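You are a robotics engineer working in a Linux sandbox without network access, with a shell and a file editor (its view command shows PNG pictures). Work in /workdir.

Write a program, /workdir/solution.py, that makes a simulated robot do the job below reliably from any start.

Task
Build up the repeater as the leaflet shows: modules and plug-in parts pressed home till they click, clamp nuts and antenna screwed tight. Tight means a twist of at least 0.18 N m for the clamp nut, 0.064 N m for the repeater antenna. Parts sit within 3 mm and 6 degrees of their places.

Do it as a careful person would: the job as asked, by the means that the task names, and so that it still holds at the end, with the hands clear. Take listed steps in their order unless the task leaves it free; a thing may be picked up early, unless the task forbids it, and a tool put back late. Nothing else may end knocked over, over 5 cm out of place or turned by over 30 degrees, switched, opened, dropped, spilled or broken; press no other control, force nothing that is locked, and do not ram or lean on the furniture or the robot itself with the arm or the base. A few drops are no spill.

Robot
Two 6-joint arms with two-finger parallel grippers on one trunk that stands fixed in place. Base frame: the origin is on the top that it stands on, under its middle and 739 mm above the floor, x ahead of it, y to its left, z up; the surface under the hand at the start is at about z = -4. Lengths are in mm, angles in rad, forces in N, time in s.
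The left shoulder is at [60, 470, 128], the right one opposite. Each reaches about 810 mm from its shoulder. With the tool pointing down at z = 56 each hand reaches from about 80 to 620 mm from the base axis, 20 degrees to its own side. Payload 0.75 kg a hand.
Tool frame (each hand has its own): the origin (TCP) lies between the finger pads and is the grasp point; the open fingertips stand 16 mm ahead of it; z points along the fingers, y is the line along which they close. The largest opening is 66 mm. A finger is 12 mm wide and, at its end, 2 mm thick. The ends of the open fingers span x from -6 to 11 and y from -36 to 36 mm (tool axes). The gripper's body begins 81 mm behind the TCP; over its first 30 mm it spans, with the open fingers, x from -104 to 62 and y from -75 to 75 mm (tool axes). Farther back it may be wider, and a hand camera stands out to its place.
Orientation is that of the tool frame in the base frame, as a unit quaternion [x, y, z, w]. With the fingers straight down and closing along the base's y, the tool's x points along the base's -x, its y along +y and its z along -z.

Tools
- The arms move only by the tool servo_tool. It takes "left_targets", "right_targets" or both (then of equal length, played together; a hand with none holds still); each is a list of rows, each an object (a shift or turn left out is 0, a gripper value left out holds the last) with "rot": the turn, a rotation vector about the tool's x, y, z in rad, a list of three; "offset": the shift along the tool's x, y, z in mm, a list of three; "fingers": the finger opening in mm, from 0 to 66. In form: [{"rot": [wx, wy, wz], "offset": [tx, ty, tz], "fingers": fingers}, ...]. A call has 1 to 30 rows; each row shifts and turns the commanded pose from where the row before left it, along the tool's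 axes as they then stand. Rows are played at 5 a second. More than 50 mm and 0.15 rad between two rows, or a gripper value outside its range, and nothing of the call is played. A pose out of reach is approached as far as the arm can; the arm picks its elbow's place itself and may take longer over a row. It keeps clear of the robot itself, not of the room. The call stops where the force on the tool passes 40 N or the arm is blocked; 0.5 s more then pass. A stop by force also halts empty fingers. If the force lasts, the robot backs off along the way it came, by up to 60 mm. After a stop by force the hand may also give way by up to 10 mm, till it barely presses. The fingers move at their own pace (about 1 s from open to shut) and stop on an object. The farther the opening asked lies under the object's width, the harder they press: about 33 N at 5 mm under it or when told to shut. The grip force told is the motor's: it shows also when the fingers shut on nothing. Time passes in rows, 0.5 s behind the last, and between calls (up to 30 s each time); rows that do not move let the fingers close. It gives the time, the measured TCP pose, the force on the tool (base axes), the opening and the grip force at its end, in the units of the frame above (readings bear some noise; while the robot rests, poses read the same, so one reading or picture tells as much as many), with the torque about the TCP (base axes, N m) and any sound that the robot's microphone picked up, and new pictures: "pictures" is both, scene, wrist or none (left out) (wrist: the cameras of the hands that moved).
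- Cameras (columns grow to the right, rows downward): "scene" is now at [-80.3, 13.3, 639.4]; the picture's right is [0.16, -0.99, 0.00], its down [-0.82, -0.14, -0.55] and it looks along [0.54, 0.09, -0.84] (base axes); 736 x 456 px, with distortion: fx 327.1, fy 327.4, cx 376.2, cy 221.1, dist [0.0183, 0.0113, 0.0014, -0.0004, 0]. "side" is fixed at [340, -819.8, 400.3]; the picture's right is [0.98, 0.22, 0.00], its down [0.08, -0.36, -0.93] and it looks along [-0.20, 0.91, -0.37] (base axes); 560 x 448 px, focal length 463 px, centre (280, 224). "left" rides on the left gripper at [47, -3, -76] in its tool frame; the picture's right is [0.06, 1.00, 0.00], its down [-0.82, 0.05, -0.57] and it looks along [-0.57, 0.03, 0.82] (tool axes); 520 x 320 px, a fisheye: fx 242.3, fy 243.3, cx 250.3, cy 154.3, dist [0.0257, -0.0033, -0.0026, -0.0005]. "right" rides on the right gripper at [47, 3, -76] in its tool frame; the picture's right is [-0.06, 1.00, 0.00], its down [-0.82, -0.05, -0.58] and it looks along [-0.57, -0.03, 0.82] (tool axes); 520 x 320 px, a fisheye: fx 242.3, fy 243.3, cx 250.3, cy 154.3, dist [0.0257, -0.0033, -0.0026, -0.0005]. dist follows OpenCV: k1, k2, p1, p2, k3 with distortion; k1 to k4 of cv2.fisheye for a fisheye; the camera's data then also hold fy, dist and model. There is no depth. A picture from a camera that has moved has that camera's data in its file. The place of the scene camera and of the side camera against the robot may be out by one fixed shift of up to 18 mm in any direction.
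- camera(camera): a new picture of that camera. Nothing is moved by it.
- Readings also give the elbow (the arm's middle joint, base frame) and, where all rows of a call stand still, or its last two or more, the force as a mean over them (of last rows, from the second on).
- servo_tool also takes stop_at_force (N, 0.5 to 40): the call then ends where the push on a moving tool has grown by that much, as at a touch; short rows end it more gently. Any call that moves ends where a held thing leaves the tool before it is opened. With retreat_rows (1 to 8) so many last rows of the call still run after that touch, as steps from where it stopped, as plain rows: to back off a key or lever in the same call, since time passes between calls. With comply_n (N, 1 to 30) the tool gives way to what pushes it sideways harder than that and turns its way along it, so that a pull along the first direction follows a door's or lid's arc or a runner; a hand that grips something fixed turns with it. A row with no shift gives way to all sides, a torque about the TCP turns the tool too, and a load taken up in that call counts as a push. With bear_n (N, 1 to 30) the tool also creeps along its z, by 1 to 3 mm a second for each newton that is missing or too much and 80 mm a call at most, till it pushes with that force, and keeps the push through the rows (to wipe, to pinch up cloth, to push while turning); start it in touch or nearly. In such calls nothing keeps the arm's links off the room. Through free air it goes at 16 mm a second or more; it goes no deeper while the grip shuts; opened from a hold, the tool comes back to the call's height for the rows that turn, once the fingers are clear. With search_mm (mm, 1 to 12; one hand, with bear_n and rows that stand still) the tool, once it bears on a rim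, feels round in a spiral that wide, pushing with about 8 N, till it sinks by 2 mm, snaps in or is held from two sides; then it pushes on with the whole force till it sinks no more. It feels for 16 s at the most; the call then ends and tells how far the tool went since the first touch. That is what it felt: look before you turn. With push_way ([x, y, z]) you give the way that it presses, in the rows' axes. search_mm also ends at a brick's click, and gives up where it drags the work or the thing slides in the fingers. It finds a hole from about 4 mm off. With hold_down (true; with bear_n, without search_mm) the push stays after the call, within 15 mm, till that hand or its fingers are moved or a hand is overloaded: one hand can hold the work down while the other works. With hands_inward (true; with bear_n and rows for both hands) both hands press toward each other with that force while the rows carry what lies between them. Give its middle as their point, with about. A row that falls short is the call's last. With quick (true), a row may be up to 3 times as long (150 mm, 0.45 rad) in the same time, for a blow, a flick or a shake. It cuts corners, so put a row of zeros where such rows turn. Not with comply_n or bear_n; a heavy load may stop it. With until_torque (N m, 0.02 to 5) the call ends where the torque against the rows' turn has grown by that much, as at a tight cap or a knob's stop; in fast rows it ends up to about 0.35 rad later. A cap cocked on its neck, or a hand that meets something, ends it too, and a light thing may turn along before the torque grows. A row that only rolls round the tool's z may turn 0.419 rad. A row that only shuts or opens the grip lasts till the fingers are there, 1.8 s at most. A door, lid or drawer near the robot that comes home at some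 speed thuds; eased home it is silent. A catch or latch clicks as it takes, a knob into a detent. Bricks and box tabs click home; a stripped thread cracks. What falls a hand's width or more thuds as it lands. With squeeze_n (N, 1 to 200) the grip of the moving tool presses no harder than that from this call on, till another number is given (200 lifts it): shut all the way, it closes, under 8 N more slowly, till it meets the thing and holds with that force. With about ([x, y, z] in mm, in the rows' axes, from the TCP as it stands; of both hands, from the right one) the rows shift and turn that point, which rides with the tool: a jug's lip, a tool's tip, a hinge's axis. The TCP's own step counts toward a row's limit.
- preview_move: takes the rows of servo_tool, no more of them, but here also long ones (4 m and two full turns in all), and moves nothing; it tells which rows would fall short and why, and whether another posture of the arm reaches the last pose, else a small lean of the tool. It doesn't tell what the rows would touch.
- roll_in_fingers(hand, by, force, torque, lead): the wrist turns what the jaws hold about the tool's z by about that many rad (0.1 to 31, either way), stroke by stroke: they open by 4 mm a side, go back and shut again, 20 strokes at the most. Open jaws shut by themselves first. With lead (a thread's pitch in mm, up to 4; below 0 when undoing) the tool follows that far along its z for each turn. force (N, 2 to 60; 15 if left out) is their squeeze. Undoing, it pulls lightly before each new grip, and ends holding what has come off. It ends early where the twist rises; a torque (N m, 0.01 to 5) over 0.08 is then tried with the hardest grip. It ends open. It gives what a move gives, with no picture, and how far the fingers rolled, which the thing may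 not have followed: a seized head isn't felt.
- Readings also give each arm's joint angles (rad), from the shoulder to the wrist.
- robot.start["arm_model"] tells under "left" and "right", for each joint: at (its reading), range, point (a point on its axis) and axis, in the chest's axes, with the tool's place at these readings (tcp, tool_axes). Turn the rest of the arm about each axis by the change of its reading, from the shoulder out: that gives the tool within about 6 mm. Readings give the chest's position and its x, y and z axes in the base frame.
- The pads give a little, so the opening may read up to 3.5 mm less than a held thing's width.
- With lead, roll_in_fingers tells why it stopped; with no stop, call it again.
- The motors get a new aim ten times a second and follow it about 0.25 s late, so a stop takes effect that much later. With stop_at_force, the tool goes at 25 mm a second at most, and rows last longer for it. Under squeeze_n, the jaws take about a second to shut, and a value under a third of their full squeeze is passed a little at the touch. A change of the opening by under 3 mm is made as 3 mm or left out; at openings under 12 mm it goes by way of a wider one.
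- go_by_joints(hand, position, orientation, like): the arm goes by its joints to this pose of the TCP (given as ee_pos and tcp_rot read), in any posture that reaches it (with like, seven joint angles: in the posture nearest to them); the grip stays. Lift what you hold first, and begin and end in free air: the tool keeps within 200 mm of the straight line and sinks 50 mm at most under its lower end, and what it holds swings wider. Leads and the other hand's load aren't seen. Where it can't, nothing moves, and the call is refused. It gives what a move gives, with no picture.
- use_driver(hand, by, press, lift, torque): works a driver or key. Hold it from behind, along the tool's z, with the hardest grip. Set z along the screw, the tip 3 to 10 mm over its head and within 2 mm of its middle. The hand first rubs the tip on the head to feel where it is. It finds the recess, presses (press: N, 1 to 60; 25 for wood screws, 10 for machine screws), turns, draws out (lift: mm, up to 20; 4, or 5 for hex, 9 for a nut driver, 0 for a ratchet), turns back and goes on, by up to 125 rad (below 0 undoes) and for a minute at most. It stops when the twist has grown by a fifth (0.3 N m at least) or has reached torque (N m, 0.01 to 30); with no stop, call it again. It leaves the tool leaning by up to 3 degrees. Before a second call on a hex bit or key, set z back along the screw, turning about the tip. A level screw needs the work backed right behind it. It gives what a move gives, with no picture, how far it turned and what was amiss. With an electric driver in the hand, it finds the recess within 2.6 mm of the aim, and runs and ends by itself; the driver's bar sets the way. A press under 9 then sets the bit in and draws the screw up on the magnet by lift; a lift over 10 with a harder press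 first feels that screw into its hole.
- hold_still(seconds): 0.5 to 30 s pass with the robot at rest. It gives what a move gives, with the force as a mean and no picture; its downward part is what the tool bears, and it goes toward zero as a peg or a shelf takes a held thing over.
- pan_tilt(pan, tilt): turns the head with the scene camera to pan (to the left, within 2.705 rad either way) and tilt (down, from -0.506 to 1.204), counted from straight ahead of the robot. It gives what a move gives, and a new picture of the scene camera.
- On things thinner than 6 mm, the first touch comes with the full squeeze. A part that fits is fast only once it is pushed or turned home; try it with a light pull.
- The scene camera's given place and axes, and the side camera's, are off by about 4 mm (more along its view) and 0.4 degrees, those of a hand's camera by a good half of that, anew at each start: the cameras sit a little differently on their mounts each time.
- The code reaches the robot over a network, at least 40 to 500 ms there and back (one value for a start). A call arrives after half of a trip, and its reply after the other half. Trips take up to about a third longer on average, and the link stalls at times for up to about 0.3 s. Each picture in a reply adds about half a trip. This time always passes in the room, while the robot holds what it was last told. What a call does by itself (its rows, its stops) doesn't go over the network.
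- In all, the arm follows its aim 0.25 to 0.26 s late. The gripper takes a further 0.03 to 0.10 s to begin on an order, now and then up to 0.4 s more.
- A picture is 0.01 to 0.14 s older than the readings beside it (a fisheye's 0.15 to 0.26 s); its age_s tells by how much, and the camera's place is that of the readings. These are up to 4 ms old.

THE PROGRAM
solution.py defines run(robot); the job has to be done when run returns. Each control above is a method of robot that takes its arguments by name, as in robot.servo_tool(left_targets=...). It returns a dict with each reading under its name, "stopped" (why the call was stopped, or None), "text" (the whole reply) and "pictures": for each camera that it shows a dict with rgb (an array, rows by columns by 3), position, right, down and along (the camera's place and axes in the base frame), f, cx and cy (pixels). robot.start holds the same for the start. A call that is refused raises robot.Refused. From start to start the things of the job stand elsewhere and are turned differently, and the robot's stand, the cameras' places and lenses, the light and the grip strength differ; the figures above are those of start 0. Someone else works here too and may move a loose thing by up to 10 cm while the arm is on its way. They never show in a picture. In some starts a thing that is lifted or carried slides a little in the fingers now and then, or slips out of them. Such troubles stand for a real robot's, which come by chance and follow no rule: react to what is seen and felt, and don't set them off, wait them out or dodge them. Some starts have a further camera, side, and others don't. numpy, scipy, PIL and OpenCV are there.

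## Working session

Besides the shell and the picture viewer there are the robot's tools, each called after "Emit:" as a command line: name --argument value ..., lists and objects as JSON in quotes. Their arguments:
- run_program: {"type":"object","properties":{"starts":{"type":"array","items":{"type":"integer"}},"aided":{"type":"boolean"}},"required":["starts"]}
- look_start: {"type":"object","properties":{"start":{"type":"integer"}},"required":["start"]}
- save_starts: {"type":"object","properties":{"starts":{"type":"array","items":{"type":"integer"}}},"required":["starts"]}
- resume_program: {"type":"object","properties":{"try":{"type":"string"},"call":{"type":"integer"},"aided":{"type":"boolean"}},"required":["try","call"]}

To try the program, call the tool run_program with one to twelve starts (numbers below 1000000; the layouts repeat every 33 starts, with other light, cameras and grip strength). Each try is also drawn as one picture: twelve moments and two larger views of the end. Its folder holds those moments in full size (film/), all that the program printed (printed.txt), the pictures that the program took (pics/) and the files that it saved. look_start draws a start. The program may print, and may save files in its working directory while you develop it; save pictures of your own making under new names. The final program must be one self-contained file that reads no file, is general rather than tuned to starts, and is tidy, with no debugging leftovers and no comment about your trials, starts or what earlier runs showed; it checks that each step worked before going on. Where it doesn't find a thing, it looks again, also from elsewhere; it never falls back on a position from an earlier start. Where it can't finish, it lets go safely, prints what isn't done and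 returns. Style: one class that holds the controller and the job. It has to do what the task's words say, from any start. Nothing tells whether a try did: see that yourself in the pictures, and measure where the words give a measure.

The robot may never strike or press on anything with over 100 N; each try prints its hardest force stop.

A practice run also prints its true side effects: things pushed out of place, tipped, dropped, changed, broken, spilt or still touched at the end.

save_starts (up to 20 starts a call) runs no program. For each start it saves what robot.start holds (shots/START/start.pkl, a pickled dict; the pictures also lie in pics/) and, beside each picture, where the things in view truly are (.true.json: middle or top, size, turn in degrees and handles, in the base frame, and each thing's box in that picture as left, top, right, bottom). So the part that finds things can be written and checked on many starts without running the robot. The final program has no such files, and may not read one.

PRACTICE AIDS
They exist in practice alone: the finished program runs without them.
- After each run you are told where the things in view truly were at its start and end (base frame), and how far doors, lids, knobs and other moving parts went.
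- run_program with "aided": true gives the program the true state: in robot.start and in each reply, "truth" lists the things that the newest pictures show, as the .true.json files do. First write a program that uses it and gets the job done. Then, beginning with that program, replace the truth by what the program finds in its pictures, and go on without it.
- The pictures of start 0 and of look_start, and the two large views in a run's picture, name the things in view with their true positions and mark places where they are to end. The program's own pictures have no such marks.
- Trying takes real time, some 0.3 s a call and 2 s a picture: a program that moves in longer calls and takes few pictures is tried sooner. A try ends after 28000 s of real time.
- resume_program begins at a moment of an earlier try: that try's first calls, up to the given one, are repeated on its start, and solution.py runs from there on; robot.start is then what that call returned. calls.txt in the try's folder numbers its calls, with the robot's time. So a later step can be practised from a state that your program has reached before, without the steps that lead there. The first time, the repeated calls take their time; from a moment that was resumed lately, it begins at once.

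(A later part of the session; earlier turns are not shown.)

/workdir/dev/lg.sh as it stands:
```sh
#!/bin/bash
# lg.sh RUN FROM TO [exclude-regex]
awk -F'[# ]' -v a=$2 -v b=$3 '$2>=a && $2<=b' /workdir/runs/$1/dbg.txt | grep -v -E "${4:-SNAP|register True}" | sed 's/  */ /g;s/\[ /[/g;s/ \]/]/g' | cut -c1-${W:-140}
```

```bash
cd /workdir; ls runs | tail -15; W=170 dev/lg.sh 037_start424 690 1000 | head -120
```

```text
036_start393
036_start394
036_start395
037_start398
037_start399
037_start401
037_start407
037_start409
037_start410
037_start411
037_start413
037_start419
037_start420
037_start421
037_start424
#690 1720 check_seat 0.76/34 [0.2 -0.6 4.5 3.5 -0.9 0.1]
#690 1720 DONE pink crystal
#690 1720 BEGIN squelch knob
#691 1727 inspect squelch knob right 0.57 False [475. -10. 9.] [-0. -1. -0.] [0.57]
#692 1731 inspect squelch knob right 0.49 False [475. -11. 9.] [-0. -1. -0.] [0.58, 0.38]
#693 1738 inspect squelch knob right 0.45 True [469. -19. 9.] [0. -1. 0.] [0.37, 0.48, 0.45]
#695 1750 second_opinion 0.28/36 [450.8 -26.1 -62.6 -47.5 -95.6 95.6]
#695 1750 second_opinion 0.27/51 [448.8 -21.1 -62.3 -2.7 -126. 126.2]
#695 1750 second_opinion 0.54/35 [451.3 -35.2 -71.9 0.1 -0.1 90.]
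#695 1750 second_opinion 0.31/49 [453.4 -52. -63.3 66.2 73.6 73.7]
#695 1750 second_opinion 0.09/9 [373. 73.6 -44.2 -59.2 -83.1 83.]
#695 1750 second_opinion 0.28/37 [446.3 -46.2 -63.7 27.4 -112. -111.9]
#695 1750 second_opinion 0.34/52 [437. -20.1 -62.3 -13.7 120.5 -120.3]
#695 1750 second_opinion 0.29/36 [450.5 -25.6 -62.2 -47.5 -95.6 95.7]
#695 1750 second_opinion 0.27/51 [448.8 -21. -62.5 -0.1 -127.2 127.3]
#695 1750 second_opinion 0.26/16 [356.2 -41.5 -44.3 69.1 69.6 69.5]
#695 1750 second_opinion 0.00/0 [99.6 17.7 -23.5 -28. 111.5 -111.5]
#695 1750 second_opinion 0.54/27 [468.5 41.9 -63.3 -65.9 -74.2 74.3]
#695 1750 second_opinion 0.54/27 [467.4 38.5 -62.3 -65.9 -74.3 74.3]
#695 1750 SEARCH squelch knob [477. -22. 8.] .41 .48 .60* .47 .33 .32 .37 .00 .43 .45 .29 .00 .39 .48 .24 .00 .37 .29 .24 .00 .22 .00 .45 .00 .16 .00 .22 .00 .25 .00 .21 
#696 1757 inspect squelch knob right 0.69 True [475. -29. 8.] [0. 0. 1.] [0.69]
#697 1761 inspect squelch knob right 0.55 True [475. -28. 9.] [0. 0. 1.] [0.67, 0.41]
#698 1765 inspect squelch knob right 0.67 True [474. -27. 14.] [-0.6 -0.1 0.8] [0.69, 0.63, 0.66]
#700 1775 inspect squelch knob right 0.57 True [475. -23. 8.] [-0. 0. 1.] [0.51, 0.47, 0.69]
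#702 1785 inspect squelch knob right 0.55 True [476. -24. 8.] [0. 0. 1.] [0.49, 0.71, 0.42]
#702 1785 second_opinion 0.00/12 [373.4 72.7 -44.4 -59.3 -82.9 82.9]
#702 1785 second_opinion 0.00/0 [425.9 -188.7 -62.4 -0. -127.2 127.3]
#702 1785 second_opinion 0.12/20 [421.9 -190.6 -62.5 68.7 70.2 70.2]
#702 1785 second_opinion 0.00/0 [99.5 17.9 -23.5 -27.9 111.5 -111.6]
#702 1785 second_opinion 0.47/48 [468.5 42.8 -63.5 -66.4 -73.5 73.6]
#702 1785 SEARCH squelch knob [451. -185. 10.] .27 .31 .36 .00 .45* .33 .29 .00 .39 .28 .24 .00 .24 .00 .25 .00 .45 .00 .25 .00 .28 .00 .21 .00 .00 .00 .11 .19 .19 .19 .0
#703 1793 inspect squelch knob right 0.30 True [447. -183. 8.] [0. 0. 1.] [0.3]
#703 1793 CALL survey
#715 1845 second_opinion 0.46/10 [676.7 166.5 -62.6 -28. 111.5 -111.5]
#715 1845 second_opinion 0.40/7 [668. 159.2 -62.3 -64.3 76.6 -76.6]
#715 1845 second_opinion 0.44/18 [87.5 22.4 24.1 -0.1 0. 89.5]
#715 1845 second_opinion 0.24/34 [82.3 22.9 34.3 20.6 -116.4 -116.4]
#715 1845 second_opinion 0.28/18 [153.7 -89.4 -62.3 -20. -116.7 116.7]
#715 1845 second_opinion 0.39/27 [-103.5 -147.8 -51.7 70.2 67.8 67.9]
#715 1845 second_opinion 0.13/33 [-105.4 -144.7 -51.2 10.1 -122.3 -122.4]
#715 1845 second_opinion 0.36/34 [35.5 -153. -51. -68.6 -70.3 70.3]
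#715 1845 second_opinion 0.29/36 [29.8 -138. -51.6 -7.1 -123.9 123.9]
#715 1845 second_opinion 0.36/33 [43.4 -136.4 -52.5 -1.4 126.7 -126.6]
#715 1845 second_opinion 0.31/36 [35.9 -145. -51.4 -68.1 -71.1 71.1]
#715 1845 second_opinion 0.20/21 [-5.4 -324.4 -62.7 -8.1 -123.4 123.3]
#715 1845 second_opinion 0.22/29 [-81.6 -159.2 -51.2 3. 125.9 125.9]
#715 1845 second_opinion 0.19/36 [-91. -155.8 -51.1 64. 77.1 77.]
#715 1845 SEARCH squelch knob [708. 173. 10.] .28 .26 .35 .30 .35 .30 .57* .52 .48 .40 .31 .33 .24 .36 .30 .31 .09 .31 .35 .30 .35 .33 .48 .31 .33 .35 .46 .46 .23 .24 .12
#717 1861 inspect squelch knob right 0.44 False [707. 174. 9.] [-0. -1. 0.] [0.44]
#718 1863 inspect squelch knob right 0.40 False [707. 173. 10.] [0. -1. 0.] [0.45, 0.35]
#718 1863 second_opinion 0.26/23 [694. 341.6 -61.7 69.4 70.1 69.4]
#718 1863 second_opinion 0.44/18 [87.5 22.4 24.1 -0.1 0. 89.5]
#718 1863 second_opinion 0.24/34 [82.3 22.9 34.3 20.6 -116.4 -116.4]
#718 1863 second_opinion 0.28/18 [153.7 -89.4 -62.3 -20. -116.7 116.7]
#718 1863 second_opinion 0.39/27 [-103.5 -147.8 -51.7 70.2 67.8 67.9]
#718 1863 second_opinion 0.13/33 [-105.4 -144.7 -51.2 10.1 -122.3 -122.4]
#718 1863 second_opinion 0.36/34 [35.5 -153. -51. -68.6 -70.3 70.3]
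#718 1863 second_opinion 0.29/36 [29.8 -138. -51.6 -7.1 -123.9 123.9]
#718 1863 second_opinion 0.36/33 [43.4 -136.4 -52.5 -1.4 126.7 -126.6]
#718 1863 second_opinion 0.31/36 [35.9 -145. -51.4 -68.1 -71.1 71.1]
#718 1863 second_opinion 0.20/21 [-5.4 -324.4 -62.7 -8.1 -123.4 123.3]
#718 1863 second_opinion 0.22/29 [-81.6 -159.2 -51.2 3. 125.9 125.9]
#718 1863 second_opinion 0.19/36 [-91. -155.8 -51.1 64. 77.1 77.]
#718 1863 SEARCH squelch knob [729. 355. 10.] .28 .26 .35 .30 .35 .30 .27 .50* .48 .40 .31 .33 .24 .36 .30 .31 .09 .31 .35 .30 .35 .33 .48 .31 .33 .35 .46 .46 .23 .24 .12
#718 1863 second_opinion 0.90/59 [271.3 139. -45.3 0. -0.1 89.6]
#718 1863 second_opinion 0.44/18 [87.5 22.4 24.1 -0.1 0. 89.5]
#718 1863 second_opinion 0.24/34 [82.3 22.9 34.3 20.6 -116.4 -116.4]
#718 1863 second_opinion 0.28/18 [153.7 -89.4 -62.3 -20. -116.7 116.7]
#718 1863 second_opinion 0.39/27 [-103.5 -147.8 -51.7 70.2 67.8 67.9]
#718 1863 second_opinion 0.13/33 [-105.4 -144.7 -51.2 10.1 -122.3 -122.4]
#718 1863 second_opinion 0.36/34 [35.5 -153. -51. -68.6 -70.3 70.3]
#718 1863 second_opinion 0.29/36 [29.8 -138. -51.6 -7.1 -123.9 123.9]
#718 1863 second_opinion 0.36/33 [43.4 -136.4 -52.5 -1.4 126.7 -126.6]
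#718 1863 second_opinion 0.31/36 [35.9 -145. -51.4 -68.1 -71.1 71.1]
#718 1863 second_opinion 0.20/21 [-5.4 -324.4 -62.7 -8.1 -123.4 123.3]
#718 1863 second_opinion 0.22/29 [-81.6 -159.2 -51.2 3. 125.9 125.9]
#718 1863 second_opinion 0.19/36 [-91. -155.8 -51.1 64. 77.1 77.]
#718 1863 found squelch knob [113. 38. 105.] .28 .26 .35 .30 .48* .40 .31 .33 .24 .36 .30 .31 .35 .30 .09 .31 .35 .33 .48 .31 .33 .35 .46 .46 .23 .24 .12 .09 .48 .49 .20 
#718 1863 second_opinion 0.43/18 [90.4 16.3 43.3 -104.3 -102.9 -26.5]
#718 1863 second_opinion 0.44/18 [87.5 22.4 24.1 -0.1 0. 89.5]
#718 1863 second_opinion 0.24/34 [82.3 22.9 34.3 20.6 -116.4 -116.4]
#718 1863 SEARCH squelch knob [113. 38. 109.] .58* .33 .28 .26 .35 .30 .35 .30 .48 .40
#719 1882 inspect squelch knob right 0.24 False [108. 45. 109.] [0.6 0.1 0.8] [0.24]
#719 1882 second_opinion 0.53/27 [464.3 63.7 -62.3 -1.6 -126.6 126.6]
#719 1882 second_opinion 0.53/30 [462.3 62.7 -62. -5.5 -124.7 124.7]
#719 1882 second_opinion 0.45/34 [91.7 -56.4 -12.3 -1.2 -126.7 126.7]
#719 1882 second_opinion 0.32/31 [88.8 -65.8 -23.7 2.7 -9.7 89.4]
#719 1882 second_opinion 0.24/14 [149.3 -91. -62.4 12.2 -121.2 -121.3]
#719 1882 second_opinion 0.35/32 [-103.3 -145.4 -51.5 69.8 68.4 68.5]
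#719 1882 second_opinion 0.14/38 [-109.9 -128.8 -51.3 -10. 122.4 -122.4]
#719 1882 second_opinion 0.20/40 [33.2 -134.8 -51.3 66.4 73.2 73.5]
#719 1882 second_opinion 0.18/33 [-229.7 154.8 -62.5 53.6 -89.5 -89.5]
#719 1882 second_opinion 0.28/30 [-249.3 177.3 -62.6 -15.5 119.3 -119.4]
#719 1882 second_opinion 0.21/21 [-8.1 -341.3 -62.8 9.3 122.7 122.8]
#719 1882 SEARCH squelch knob [115. -52. 57.] .48 .37 .51 .55* .37 .33 .36 .31 .09 .29 .37 .30 .28 .35 .35 .30 .22 .36 .32 .35 .23 .41 .46 .31 .38 .41 .46 .37 .26 .33 .40
#720 1891 inspect squelch knob right 0.51 True [118. -48. 57.] [0.1 -0.1 1.] [0.54]
#721 1897 inspect squelch knob right 0.27 True [121. -50. 57.] [0.1 0.1 -1.] [0.38, 0.15]
#721 1897 second_opinion 0.32/44 [-104.1 -143.9 -51. 69.6 68.7 68.7]
#721 1897 second_opinion 0.17/45 [-109.1 -145.3 -52. 6.4 -124.2 -124.3]
#721 1897 second_opinion 0.29/39 [45.7 -133.8 -50.6 1.8 -115.8 135.7]
#721 1897 second_opinion 0.21/21 [-8.1 -340.9 -62.8 9.5 122.6 122.7]
#721 1897 second_opinion 0.33/44 [-81.1 -132.8 -51.6 -0.7 -126.9 127.1]
#721 1897 SEARCH squelch knob [72. -127. 23.] .14 .20 .30 .27 .36 .31 .09 .31 .27 .34 .35 .30 .21 .36 .33 .34 .44 .32 .37 .17 .39 .57* .26 .31 .39 .36 .33 .27 .00 .24 .08
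#722 1908 inspect squelch knob right 0.62 False [70. -139. 21.] [0. 1. 0.] [0.62]
#726 1926 inspect squelch knob left 0.68 True [67. -141. 10.] [-0. -1. 0.] [0.62, 0.75]
#728 1937 inspect squelch knob left 0.61 True [69. -138. 8.] [0. -1. -0.] [0.51, 0.73, 0.84]
#730 1946 inspect squelch knob left 0.43 True [68. -137. 9.] [0. -1. -0.] [0.7, 0.81, 0.38]
#730 1946 MISHAP squelch knob it is not seen
#731 1948 CALL survey
#745 2008 second_opinion 0.55/35 [446.8 -20.6 -62.7 -11.2 121.8 -121.8]
#745 2008 second_opinion 0.43/38 [464.4 -35. -62.6 -0.7 -126.8 127.1]
#745 2008 second_opinion 0.39/38 [462. -43.1 -71.6 0. 0. 89.3]
#745 2008 second_opinion 0.43/24 [16.8 -61.9 28.8 69.5 68.8 68.9]
#745 2008 second_opinion 0.24/44 [30.3 -62.2 29.4 -51.2 -91.9 91.9]
#745 2008 second_opinion 0.41/37 [438.5 -27.4 -71.7 -0. -0.2 89.7]
#745 2008 second_opinion 0.38/38 [440.4 -19.3 -62.2 -21.6 -115.7 115.8]
#745 2008 second_opinion 0.05/35 [222.7 -30.5 -44.7 -66.3 73.7 -73.7]
#745 2008 second_opinion 0.20/15 [-5.4 -324.4 -62.3 -6.6 -124.2 124.1]
#745 2008 second_opinion 0.31/24 [-35.7 -78.6 29.1 2.8 126. 126.]
#745 2008 second_opinion 0.12/35 [-111.3 -146.8 -51.8 5.1 124.9 124.9]
```

```bash
cd /workdir; W=130 dev/lg.sh 037_start424 730 1060 | grep -v second_opinion | head -150; ls runs/037_start424; grep -i knob runs/037_start424/printed.txt | head
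```

```text
#730 1946 inspect squelch knob left 0.43 True [68. -137. 9.] [0. -1. -0.] [0.7, 0.81, 0.38]
#730 1946 MISHAP squelch knob it is not seen
#731 1948 CALL survey
#745 2008 SEARCH squelch knob [475. -15. 10.] .59* .32 .22 .33 .17 .12 .40 .37 .49 .34 .49 .50 .40 .38 .36 .38 .38 .37 .27 .28 .27
#747 2022 inspect squelch knob right 0.68 False [476. -22. 16.] [0.5 -0.8 -0.] [0.68]
#748 2028 inspect squelch knob right 0.57 True [475. -27. 15.] [0.5 -0.8 -0.] [0.67, 0.45]
#750 2038 inspect squelch knob right 0.62 True [475. -23. 7.] [0. 0. 1.] [0.53, 0.61, 0.67]
#752 2046 inspect squelch knob right 0.60 True [476. -24. 7.] [0. 0. 1.] [0.62, 0.67, 0.47]
#753 2048 inspect squelch knob right 0.55 True [476. -24. 7.] [-0. 0. 1.] [0.67, 0.47, 0.46]
#753 2048 SEARCH squelch knob [50. -45. 101.] .17 .09 .43 .34 .14 .40 .49* .34 .38 .38 .40 .38 .36 .37 .28 .32 .21 .25 .47 .51 .38
#756 2066 inspect squelch knob left 0.54 False [62. -52. 102.] [-0. -1. -0.] [0.56]
#757 2073 inspect squelch knob left 0.39 True [61. -52. 101.] [0. 1. -0.] [0.58, 0.23]
#757 2073 found squelch knob [485. 65. 9.] .17 .09 .44* .29 .38 .38 .40 .38 .21 .24 .26 .34 .36 .37 .07 .36 .19 .27 .44 .34 .28 .3
#757 2073 SEARCH squelch knob [570. -172. 10.] .43 .40 .17 .09 .44 .29 .53* .47 .38 .38 .40 .38 .21 .24 .26 .34 .36 .37 .07 .36 .1
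#759 2094 inspect squelch knob right 0.39 False [582. -174. 9.] [0. -1. -0.] [0.39]
#760 2096 inspect squelch knob right 0.50 False [585. -174. 9.] [0. -1. 0.] [0.47, 0.51]
#761 2101 inspect squelch knob right 0.46 False [585. -174. 9.] [0. 1. -0.] [0.44, 0.52, 0.36]
#761 2101 SEARCH squelch knob [485. 65. 10.] .17 .12 .42* .31 .34 .18 .38 .38 .40 .38 .22 .25 .26 .32 .36 .36 .06 .35 .43 .37 .24 
#762 2112 inspect squelch knob right 0.36 False [486. 69. 10.] [0. -1. -0.] [0.54]
#763 2116 inspect squelch knob right 0.39 False [487. 68. 10.] [0. -1. 0.] [0.48, 0.62]
#763 2116 SEARCH squelch knob [-83. -122. 9.] .17 .12 .34 .18 .40 .38 .25 .33 .22 .25 .26 .32 .36 .36 .06 .35 .43 .37 .24 .27 .25 
#766 2132 inspect squelch knob left 0.65 False [-74. -130. 21.] [-0. -1. -0.] [0.65]
#768 2141 inspect squelch knob left 0.38 True [-74. -130. 21.] [-0. -1. -0.] [0.63, 0.11]
#768 2141 MISHAP squelch knob it is not seen
#769 2142 CALL survey
#783 2210 SEARCH squelch knob [707. 173. 10.] .27 .25 .60* .57 .46 .48 .34 .30 .38 .40 .29 .13 .47 .22 .30 .34 .35 .28 .26 .25 .35
#785 2222 inspect squelch knob right 0.36 False [705. 172. 10.] [-0. -1. 0.] [0.36]
#786 2224 inspect squelch knob right 0.42 False [704. 172. 10.] [-0. 1. -0.] [0.34, 0.48]
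#786 2224 SEARCH squelch knob [66. -132. 21.] .28 .40 .46* .48 .34 .30 .38 .40 .29 .13 .47 .22 .30 .34 .35 .28 .26 .25 .35 .28 .28
#788 2236 inspect squelch knob right 0.62 False [67. -141. 20.] [-0. -1. 0.] [0.62]
#792 2257 inspect squelch knob left 0.66 False [66. -141. 10.] [0. -1. -0.] [0.61, 0.71]
#794 2267 inspect squelch knob left 0.60 False [68. -139. 9.] [0. -1. -0.] [0.64, 0.68, 0.63]
#796 2276 inspect squelch knob left 0.44 True [67. -137. 9.] [0. -1. -0.] [0.7, 0.79, 0.46]
#796 2276 found squelch knob [-105. 40. 49.] .24 .21 .27 .40 .34 .30 .37 .39 .28 .12 .50* .21 .35 .28 .26 .25 .30 .34 .36 .28 .28 
#796 2276 SEARCH squelch knob [-105. 40. 49.] .50* .26 .24 .20 .27 .40 .34 .30 .37 .39 .28 .12 .50 .21 .30 .34 .35 .28 .26 .25 .36
#797 2291 inspect squelch knob left 0.43 True [-115. 36. 106.] [-0. 0. -1.] [0.43]
#798 2294 inspect squelch knob left 0.51 True [-118. 44. 98.] [0.6 -0. -0.8] [0.62, 0.61]
#799 2299 inspect squelch knob left 0.46 True [-118. 44. 98.] [0.6 -0. -0.8] [0.65, 0.61, 0.4]
#799 2299 SEARCH squelch knob [722. 358. 9.] .24 .20 .27 .41* .34 .30 .37 .39 .28 .11 .40 .07 .30 .33 .35 .28 .36 .29 .28 .25 .34 
#802 2317 inspect squelch knob right 0.43 True [731. 351. 10.] [0. -1. 0.] [0.43]
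#802 2317 SEARCH squelch knob None .24 .20 .34 .30 .37 .39 .28 .11 .40 .07 .30 .33 .35 .28 .36 .29 .28 .25 .34 .28 .26 .25 .14 .29
#802 2317 MISHAP squelch knob it is not seen
#804 2329 inspect antenna right 0.78 False [390. 86. 47.] [-0. -0. 1.] [0.89]
#806 2340 inspect antenna right 0.78 True [390. 89. 46.] [-0. -0. 1.] [0.92, 0.91]
#806 2340 PLAN antenna right w12 c5.9 g0.0 -60>30 [220. -220. 8.]
#808 2353 approach 0.96/26 [271.5 137.5 -46.1 -0.1 0.2 -9.5]
#811 2358 fingers 0 -> 12.2 off [0.1 0.1 -0.6] moved [0.4 0.5 -0.1] 32.9
#812 2360 grip 0.91/35 [0.1 -1.1 -0.5 -0.2 -0.2 -0.]
#814 2369 grip 0.95/36 [0.1 0.2 -0.2 0.3 -0.1 -0.]
#818 2374 fingers 25 -> 25.4 off [0.3 0.2 0.1] moved [-0.3 -0.5 -0.3] 0.1
#819 2376 CALL survey
#835 2443 SEARCH squelch knob [474. -22. 10.] .45 .60* .26 .27 .27 .47 .33 .38 .62 .44 .41 .28 .40 .39 .38 .29 .38 .17 .30 .31 .37
#837 2458 inspect squelch knob right 0.45 False [487. -29. 9.] [0. 1. 0.] [0.6]
#838 2462 inspect squelch knob right 0.70 False [476. -24. 9.] [0. -1. 0.] [0.65, 0.72]
#839 2468 inspect squelch knob right 0.70 True [477. -24. 10.] [-0. -1. -0.] [0.66, 0.7, 0.67]
#839 2468 PLAN squelch knob right w20 c1.7 g0.3 -38>52 seat
#840 2472 approach 0.76/31 [460.4 -38. -63.3 68.3 -70.9 -70.8]
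#843 2477 fingers 0 -> 18.5 off [-0.1 1.2 0.2] moved [0.1 -0.5 0.] 32.6
#844 2479 grip 0.66/33 [-0.3 -0.3 -0.7 0.3 0.4 0.]
#846 2489 grip 0.78/33 [-0. -0.3 -0.8 0.4 -0.3 -0.]
#847 2491 grip 0.71/33 [0.1 -0.4 -0.6 0.4 0.1 0.]
#849 2505 servo_tool: stopped in row 3 (right hand): it sank and bears again, or i | the right tool went since the first touch: [0
#851 2507 grip 0.76/33 [0.1 -0.2 -0.8 0.4 0.2 -0.]
#851 2507 host 0.68/28 [0.4 0.1 -0. 0. 0. 0.4]
#851 2507 miss [-0.2 1.8 -1.7 -0.3 -0.2 -3.2] [0.8 7.2 3.4] IN aim [0. 0.] lag [-0. 0.1 -0.3]
#852 2509 push right 13 [-0.4 0.5 1.8] [-1.2 0.8 16.5]
#853 2510 push right 18 [-0.4 0.5 1.9] [-3.8 -14.3 22.4]
#854 2512 grip 0.75/33 [0. -0.6 -0.2 0. 0.2 -0.]
#854 2512 host 0.61/30 [0.3 0. 0.2 -0. 0. 0.1]
#854 2512 miss [-0.7 1.7 -1.9 -0. -0.8 -2.3] [0.2 -4.3 5.2] IN aim [0. 0.] lag [0.2 0.3 -0.1]
#856 2514 fingers 24 -> 23.8 off [0.1 0. -0.] moved [0.1 0. -0.] 0.6
#857 2516 check_seat 0.45/31 [-0.7 2.7 1.5 -0.8 -3. -2.2]
#857 2516 MISHAP squelch knob it does not stand in its seat
#863 2536 inspect squelch knob left 0.83 True [26. 13. 82.] [0.1 -0. 1.] [0.83]
#866 2543 press left 6 [-0.7 0.4 3.2] [-0.8 -0.5 10.8]
#867 2544 press left 11 [-0.8 0.3 3.1] [3.1 -3.8 17.7]
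#868 2546 press left 16 [-0.8 0.3 3.] [-4.9 6.3 19.6]
#869 2547 servo_tool: None | heard: snap
#869 2547 press left 21 [-1.2 0.4 1.7] [-5.5 9.2 26.3]
#870 2548 DONE squelch knob
#870 2548 BEGIN plan key
#873 2562 inspect plan key right 0.92 False [389. -70. 31.] [0. 0. 1.] [0.97]
#875 2570 inspect plan key right 0.93 True [390. -70. 31.] [-0. 0. 1.] [0.96, 0.96]
#875 2570 PLAN plan key right w9 c0.4 g0.3 -15>-15 seat
#876 2575 approach 0.82/24 [363.4 -54.4 -54.5 -0.3 -0.2 2.1]
#879 2580 fingers 0 -> 7.9 off [-0.3 -0.3 0.] moved [-0.5 0.5 -0.3] 33.0
#880 2582 grip 0.83/37 [-0.3 -0.1 0. 0.1 -0.5 -0.2]
#882 2591 grip 0.76/37 [0.4 -0.2 0. -0.3 -0.2 0.]
#883 2593 grip 0.81/37 [0.7 -0.2 0.6 -0.5 -0.4 -0.]
#886 2598 grip 0.80/37 [0.8 -0.1 0.6 -0.5 -0.5 0.]
#886 2598 miss [-0.7 -0.1 7.4 0.3 0.4 -0.] [-1.7 -4.8 10.7] IN aim [0. 0.] lag [-0.5 -0.3 5.5]
#887 2599 push right 13 [-0.2 -0.3 7.3] [2.3 1.9 12.1]
#888 2601 push right 18 [-0.1 -0.6 6.8] [0.3 1.7 13.9]
#889 2602 push right 23 [-0.1 -0.8 6.3] [3.3 7.2 23.4]
#890 2604 servo_tool: None | heard: snap
#890 2604 push right 28 [-0.2 -1. 0.5] [-2.9 -5.4 18.1]
#892 2606 fingers 13 -> 12.9 off [0.4 -0.2 -0.] moved [-0. 0. 0.1] 0.0
#893 2608 check_seat 0.92/26 [1.4 -0.9 2.3 -0.3 0.1 0.3]
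#893 2608 DONE plan key
#893 2608 BEGIN antenna
#894 2613 inspect antenna right 0.96 False [220. -219. 8.] [-0. -1. 0.] [0.96]
#895 2618 inspect antenna right 0.92 True [219. -219. 8.] [-0. -1. -0.] [0.96, 0.87]
#895 2618 PLAN antenna right w12 c1.5 g0.6 -30>60 seat
#896 2624 approach 0.70/53 [81.2 -130.9 -43. 88.5 23.2 23.]
#899 2629 fingers 0 -> 12.5 off [-0.6 -0.1 -0.2] moved [0.1 -0.3 -0.4] 32.7
#900 2631 grip 0.68/57 [-1.1 -1.8 2. 0.8 -0.8 0.]
#902 2640 SLID 0.73/57 [0.2 0.7 1.2 3.1 -2.2 -0.]
#903 2642 grip 0.70/57 [-0.1 -0.5 0.6 -0.1 -0.2 -0.]
#906 2647 grip 0.69/57 [-1. -1.9 -0.9 -2.9 1.7 0.1]
#906 2647 miss [-1.7 -3.4 6. -2.5 1.8 0.3] [-1.6 2.4 9.6] IN aim [0. 0.] lag [0.2 -0.1 5.3]
#909 2651 fingers 18 -> 17.5 off [0.1 -0.1 -0.] moved [0. 0. 0.] 0.1
#910 2653 check_seat 0.24/53 [-6.8 -6. 2.3 -0.3 1. 0.4]
#910 2653 MISHAP antenna it does not stand in its seat
#912 2661 inspect antenna right 0.38 False [117. -51. 58.] [0. -1. 0.] [0.38]
#914 2672 inspect antenna right 0.29 True [117. -45. 59.] [-0. -1. 0.] [0.35, 0.22]
#919 2697 SEARCH antenna [4. -6. 80.] .41 .32 .23 .00 .57 .62 .60 .62 .65 .70* .42 .41 .41 .26 .47 .00 .63 .00 .18 .06 .32 .00 .32
#920 2708 inspect antenna left 0.60 False [-3. -6. 80.] [0. -1. 0.] [0.66]
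#921 2712 inspect antenna left 0.50 True [-5. -7. 78.] [-0. -1. -0.] [0.64, 0.39]
#922 2719 inspect antenna left 0.53 True [-3. -7. 79.] [0. -1. 0.] [0.66, 0.6, 0.4]
#922 2719 SEARCH antenna [48. -8. 80.] .22 .00 .57 .64* .61 .63 .58 .55 .49 .47 .16 .00 .37 .00 .28 .27 .53 .35 .48 .00 .39 .11 .6
#923 2732 inspect antenna left 0.59 False [49. -6. 80.] [0. -1. 0.] [0.66]
#924 2737 inspect antenna left 0.54 True [52. 2. 47.] [0. -1. 0.] [0.54, 0.75]
#926 2746 inspect antenna left 0.55 True [52. 1. 48.] [0. -1. 0.] [0.51, 0.73, 0.61]
#927 2753 inspect antenna left 0.36 True [50. 8. 49.] [0. -1. 0.] [0.76, 0.64, 0.21]
#927 2753 CALL survey
#943 2819 SEARCH antenna [126. -125. 7.] .45 .27 .61 .92*
#946 2835 inspect antenna right 0.92 False [127. -125. 8.] [0. -1. -0.] [0.93]
#947 2841 inspect antenna right 0.94 True [126. -125. 8.] [0. -1. -0.] [0.92, 0.94]
#947 2841 PLAN antenna right w12 c2.5 g1.2 -31>60 seat
#949 2851 approach 0.76/48 [46.3 -49.7 -43.9 -49.9 -94.1 93.1]
#952 2856 fingers 0 -> 12.5 off [-0. 0.3 0.5] moved [0.4 0.1 0.1] 33.1
#953 2858 grip 0.72/58 [0.1 -1.6 1.5 -0.3 -0.3 -0.]
#955 2867 SLID 0.71/57 [-0.2 -0.6 3.3 3. 1.1 -0.]
#956 2869 grip 0.75/57 [-0.1 0.7 -0.3 0.6 0.2 0.]
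#959 2875 grip 0.71/57 [-0.2 0.7 0.2 1. 0.3 -0.]
#959 2875 miss [-0.5 1.8 7.1 1.2 0.1 0.1] [-2.3 -1.1 9.3] out aim [0. 0.] lag [-0.2 0.8 4.5]
#964 2882 grip 0.70/57 [0. 0.2 0.1 0.4 0.1 0.]
#964 2882 miss [-0.2 -0.7 7.1 -0. -0.1 0.2] [-0.9 -4.6 9.5] IN aim [0. -0.2] lag [-0.6 0.5 4.9]
#967 2886 fingers 18 -> 17.5 off [0.3 -0.1 0.] moved [-0. -0.1 0.] 0.1
#968 2889 check_seat 0.34/51 [-8.1 1. 5.5 1.1 7.9 0.5]
#968 2889 MISHAP antenna it does not stand in its seat
#970 2894 inspect antenna right 0.35 False [120. -48. 67.] [-0. -1. 0.] [0.37]
#973 2912 SEARCH antenna [111. -115. 8.] .40 .41 .00 .00 .77 .86*
#974 2918 inspect antenna right 0.83 False [119. -108. 23.] [-0.5 -0.8 -0.4] [0.93]
#975 2925 inspect antenna right 0.72 True [117. -108. 23.] [-0.5 -0.8 -0.4] [0.89, 0.62]
#975 2925 PLAN antenna right w12 c2.7 g1.8 -55>60 seat
#976 2930 approach 0.69/49 [-8.7 -17.3 -11. 29.7 -146. 96.4]
#979 2935 fingers 0 -> 12.5 off [-0.2 -0.4 -0.3] moved [-0.1 0.4 -0.1] 33.2
#980 2937 SLID 0.72/59 [2.3 -8. 3. -6.4 -1.5 -0.1]
#982 2946 grip 0.74/59 [0. -0.8 1.4 0.7 0.4 0.]
calls.txt
dbg.txt
film
film.png
log.pkl
ov
pics
printed.txt
snap
solution.py
spy.pkl
#730 squelch knob it is not seen
#768 squelch knob it is not seen
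#802 squelch knob it is not seen
#857 squelch knob it does not stand in its seat
```

```bash
cd /workdir; cat src/p6b_search.py
```

```text
    # ------------------------------------------------------------ finding the parts

    def supports(self, part):
        """The wide things that the part may rest on, as (model, pose) pairs."""
        return [(TABLE, self.bench()), *self.hiders()[:2], *self.pads] + [
            (other.model, other.pose) for other in self.parts[:4] if other.pose is not None and other is not part]

    def is_taken(self, part, pose):
        """Whether the part's middle would lie in the body of one that is already fast."""
        fast = [(Record(boxes=other.model.boxes[:1]), other.pose) for other in self.parts if other.seated]
        return clearance(balls_at(pose, np.r_[part.middle, 1][None]), fast) < 0

    def feet(self, part, point):
        """Points near this one at each height at which the part may rest there."""
        around = point + max(0.4 * np.median(part.size), 12) * np.array([0 * EX, EX, -EX, EY, -EY])
        levels = on_top(around, self.supports(part))[:, 2]
        if part.kind == "bar":
            return [at(*point[:2], z) for z in np.unique([levels.max(), *self.bench()[2, 3] + (0, BAR_REST)])]
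        stacked = np.maximum(levels, on_top(around, self.hiders(part))[:, 2])
        return [at(*point[:2], z) for z in np.unique([*levels, stacked[0], stacked.max()])]

    def survey(self):
        """Looks the whole bench over with the head's camera and the hands', each time from other sides."""
        self.park()
        self.command("pan_tilt", pan=0.1, tilt=1.1)
        scene, again = self.last_view("scene"), self.state[BENCH_PLACE].any()
        if again:
            self.register(scene)
        elif not self.find_bench(scene):
            raise RuntimeError("the chassis and the tray are not seen")
        views = []
        for hand, outlooks in OUTLOOKS.items():
            for x, y, bearing in outlooks + again * self.dice.uniform(-50, 50, np.shape(outlooks)):
                views.append(self.look_at([hand], place(self.bench(), at(x, y, 10)), 300, bearing=bearing * DEG))
        for view in filter(None, views):
            view.pose = self.camera_of(view, self.state)
        return [scene, *filter(None, views)]

    def search(self, parts, views):
        """Gives each of these parts the pose that the views bear out best, or else only a trace of where it may be."""
        lasts = {part.name: [] if part.pose is None else [part.pose] for part in parts}
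        for part in parts:
            part.pose = None
        x, y = np.meshgrid(np.arange(-600, 720, GRID), np.arange(-420, 360, GRID))
        ground = on_top(place(self.bench(), np.dstack([x, y, 0 * x])), self.supports(parts[0]))
        parts = sorted(parts, key=lambda part: (part.size.max() < 100, part.holder is None, PAINTS[part.paint] is None,
                                                -part.size.max()))
        for height, group in itertools.groupby(parts, lambda part: 22 if part.size.max() > 100 else 8):
            drapes = [drape(view, ground + height * EZ, self.bodies()[1:]) for view in views]
            for part in group:
                hints = [place(pose, part.middle) for pose in lasts[part.name]]
                hints += [] if part.holder is None else [place(self.tray(), part.holder)]
                hints = [np.unravel_index(norm((ground - point)[..., :2]).argmin(), x.shape) for point in hints]
                others = [(other.model, other.pose) for other in self.parts if other.pose is not None
                          and (PAINTS[part.paint] is None or other.paint == part.paint)]
                image = sum(paint_map(drapes, ground, tint) for tint in part.tints)
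                rounds = rings(views, drapes, ground, image, part, 4) if part.kind in ("nut", "knob") else []
                cells = [(i, j) for i, j in hints + rounds + blobs(image, part, 24)
                         if all(norm(ground[i, j, :2] - point[:2]) > 22 for point in part.ruled_out)
                         and clearance(np.r_[ground[i, j] + height * EZ, 0][None], others) > 2]
                best, part.trace = 0.4, shift(*ground[cells[0]]) @ part.rests[0] if cells else None
                for (rank, (i, j)), choice in itertools.product(enumerate(cells), range(min(len(views), 2))):
                    if best > 0.84 - 0.005 * rank:
                        break
                    view = views[np.argsort([-weights[i - 2:i + 3, j - 2:j + 3].sum() for _, weights in drapes])[choice]]
                    result = recognise([view], part, self.feet(part, ground[i, j]), 1.3 * height, self.hiders(part),
                                       lasts[part.name] if (i, j) in hints[:1] else ())
                    if PAINTS[part.paint] is None and len(views) > 2 and 0.4 < result.belief < 0.8:
                        others = [other for other in views if other is not view]
                        result.belief = second_opinion(others, part, result, self.hiders(part))
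                    merit = result.belief - 0.005 * rank + 0.2 * ((i, j) in hints and result.belief > 0.55)
                    if merit > best and not self.is_taken(part, result.pose):
                        best, part.pose = merit + 0.04, result.pose
                for view in views:
                    view.slopes.clear()

    def take_stock(self):
        """Finds the bench, the parts and the pad that the clamp bar lies on."""
        self.search(self.parts, self.survey())
        for part in self.parts:
            if part.kind == "bar" and part.pose is not None:
                pose = shift(*part.pose[:2, 3], self.bench()[2, 3] + BAR_REST) @ turn("z", heading(part.pose[:2, 0]))
                self.pads = [(BAR_PAD, pose)]

    def inspect(self, part, views):
        """Looks closely at a part, from more sides till it is clear how it lies; gives the belief in that, if any."""
        looks, sides, belief = [], [], 0.0
        standing = self.chassis() @ part.seat @ shift(z=part.proud)
        for count in range(5):
            point = place(part.pose, part.middle)
            toward = unit(min((shoulder - point for shoulder in SHOULDERS.values()), key=norm)) - 1.3 * sum(sides)
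            aslant = max(unit(part.sides @ part.pose[:3, :3].T), key=lambda side: side[:2] @ toward[:2] - 9 * (side[2] < 0.2))
            sides.append(aslant if count or on_end(part, part.pose) else EZ)
            view = self.look_at(HANDS, point, 125 + part.size.max() / 2, sides[-1], without=part)
            if view is None:
                break
            looks.append(view)
            guesses = [pose for pose in (part.pose, standing) if norm(place(pose, part.middle) - point) < 30]
            result = recognise(looks[-3:], part, self.feet(part, point), 14, self.hiders(part), guesses)
            belief = result.belief * (not self.is_taken(part, result.pose))
            if belief < min(0.36 + 0.1 * count, 0.54):
                break
            part.pose = result.pose
            part.sure = result.sure or self.in_seat(part)
            if part.sure and belief > (self.enough_for(part) if count else 0.78):
                self.check_neighbours(part, view)
                return belief
        views += looks[-1:]
        return belief * (belief > 0.56)

    def enough_for(self, part):
        """The belief that settles where a part is. Much on the bench is grey, so a grey part needs more."""
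        return 0.56 if part.sure and (PAINTS[part.paint] or self.in_seat(part)) else 0.68

    def check_neighbours(self, part, view):
        """Brings the poses of the other loose parts in a close view up to date."""
        for other in self.parts:
            if other is part or other.seated or other.pose is None or norm((other.pose - view.pose)[:3, 3]) > 260:
                continue
            last, result = other.pose, refit([view], other, other.pose, RESTING * 1.5, self.hiders(other))
            if result.sought[0] > 20 and result.share > 0.55:
                other.pose = result.pose
            elif result.sought[0] > 20 and result.share < 0.3:
                self.search([other], [view])
                if other.pose is None or norm((other.pose - last)[:3, 3]) > 130:
                    other.pose = last

    def locate(self, part):
        """Finds a part: where it was last, else nearby, else anywhere. A weak find counts if there is no better one."""
        views, last, finds = [], part.pose, [(0.0, None)]

        def confirmed():
            point, belief = place(part.pose, part.middle), self.inspect(part, views)
            if belief > self.enough_for(part):
                part.ruled_out.clear()
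                return True
            part.ruled_out.append(point)
            finds.append((belief, part.pose))
            return False

        def found(tries):
            for _ in range(tries * bool(views)):
                self.search([part], views)
                if part.pose is None or confirmed():
                    return part.pose is not None
            return False

        if last is not None:
            if confirmed():
                return
            if not finds[-1][0]:
                part.ruled_out.pop()
            point = on_top(place(last, part.middle[None]), self.supports(part))[0]
            views += filter(None, [self.look_at(HANDS, point, 260, bearing=bearing) for bearing in (-1.6, 1.6)])
            if found(2):
                return
        views = self.survey()
        if found(2):
            return
        self.search([other for other in self.parts if not other.seated], views)
        if not found(3):
            part.ruled_out = part.ruled_out[2:] if part.pose is not None else []
            _, part.pose = max(finds, key=lambda find: find[0])
            if part.pose is None:
                raise RuntimeError("it is not seen")
```

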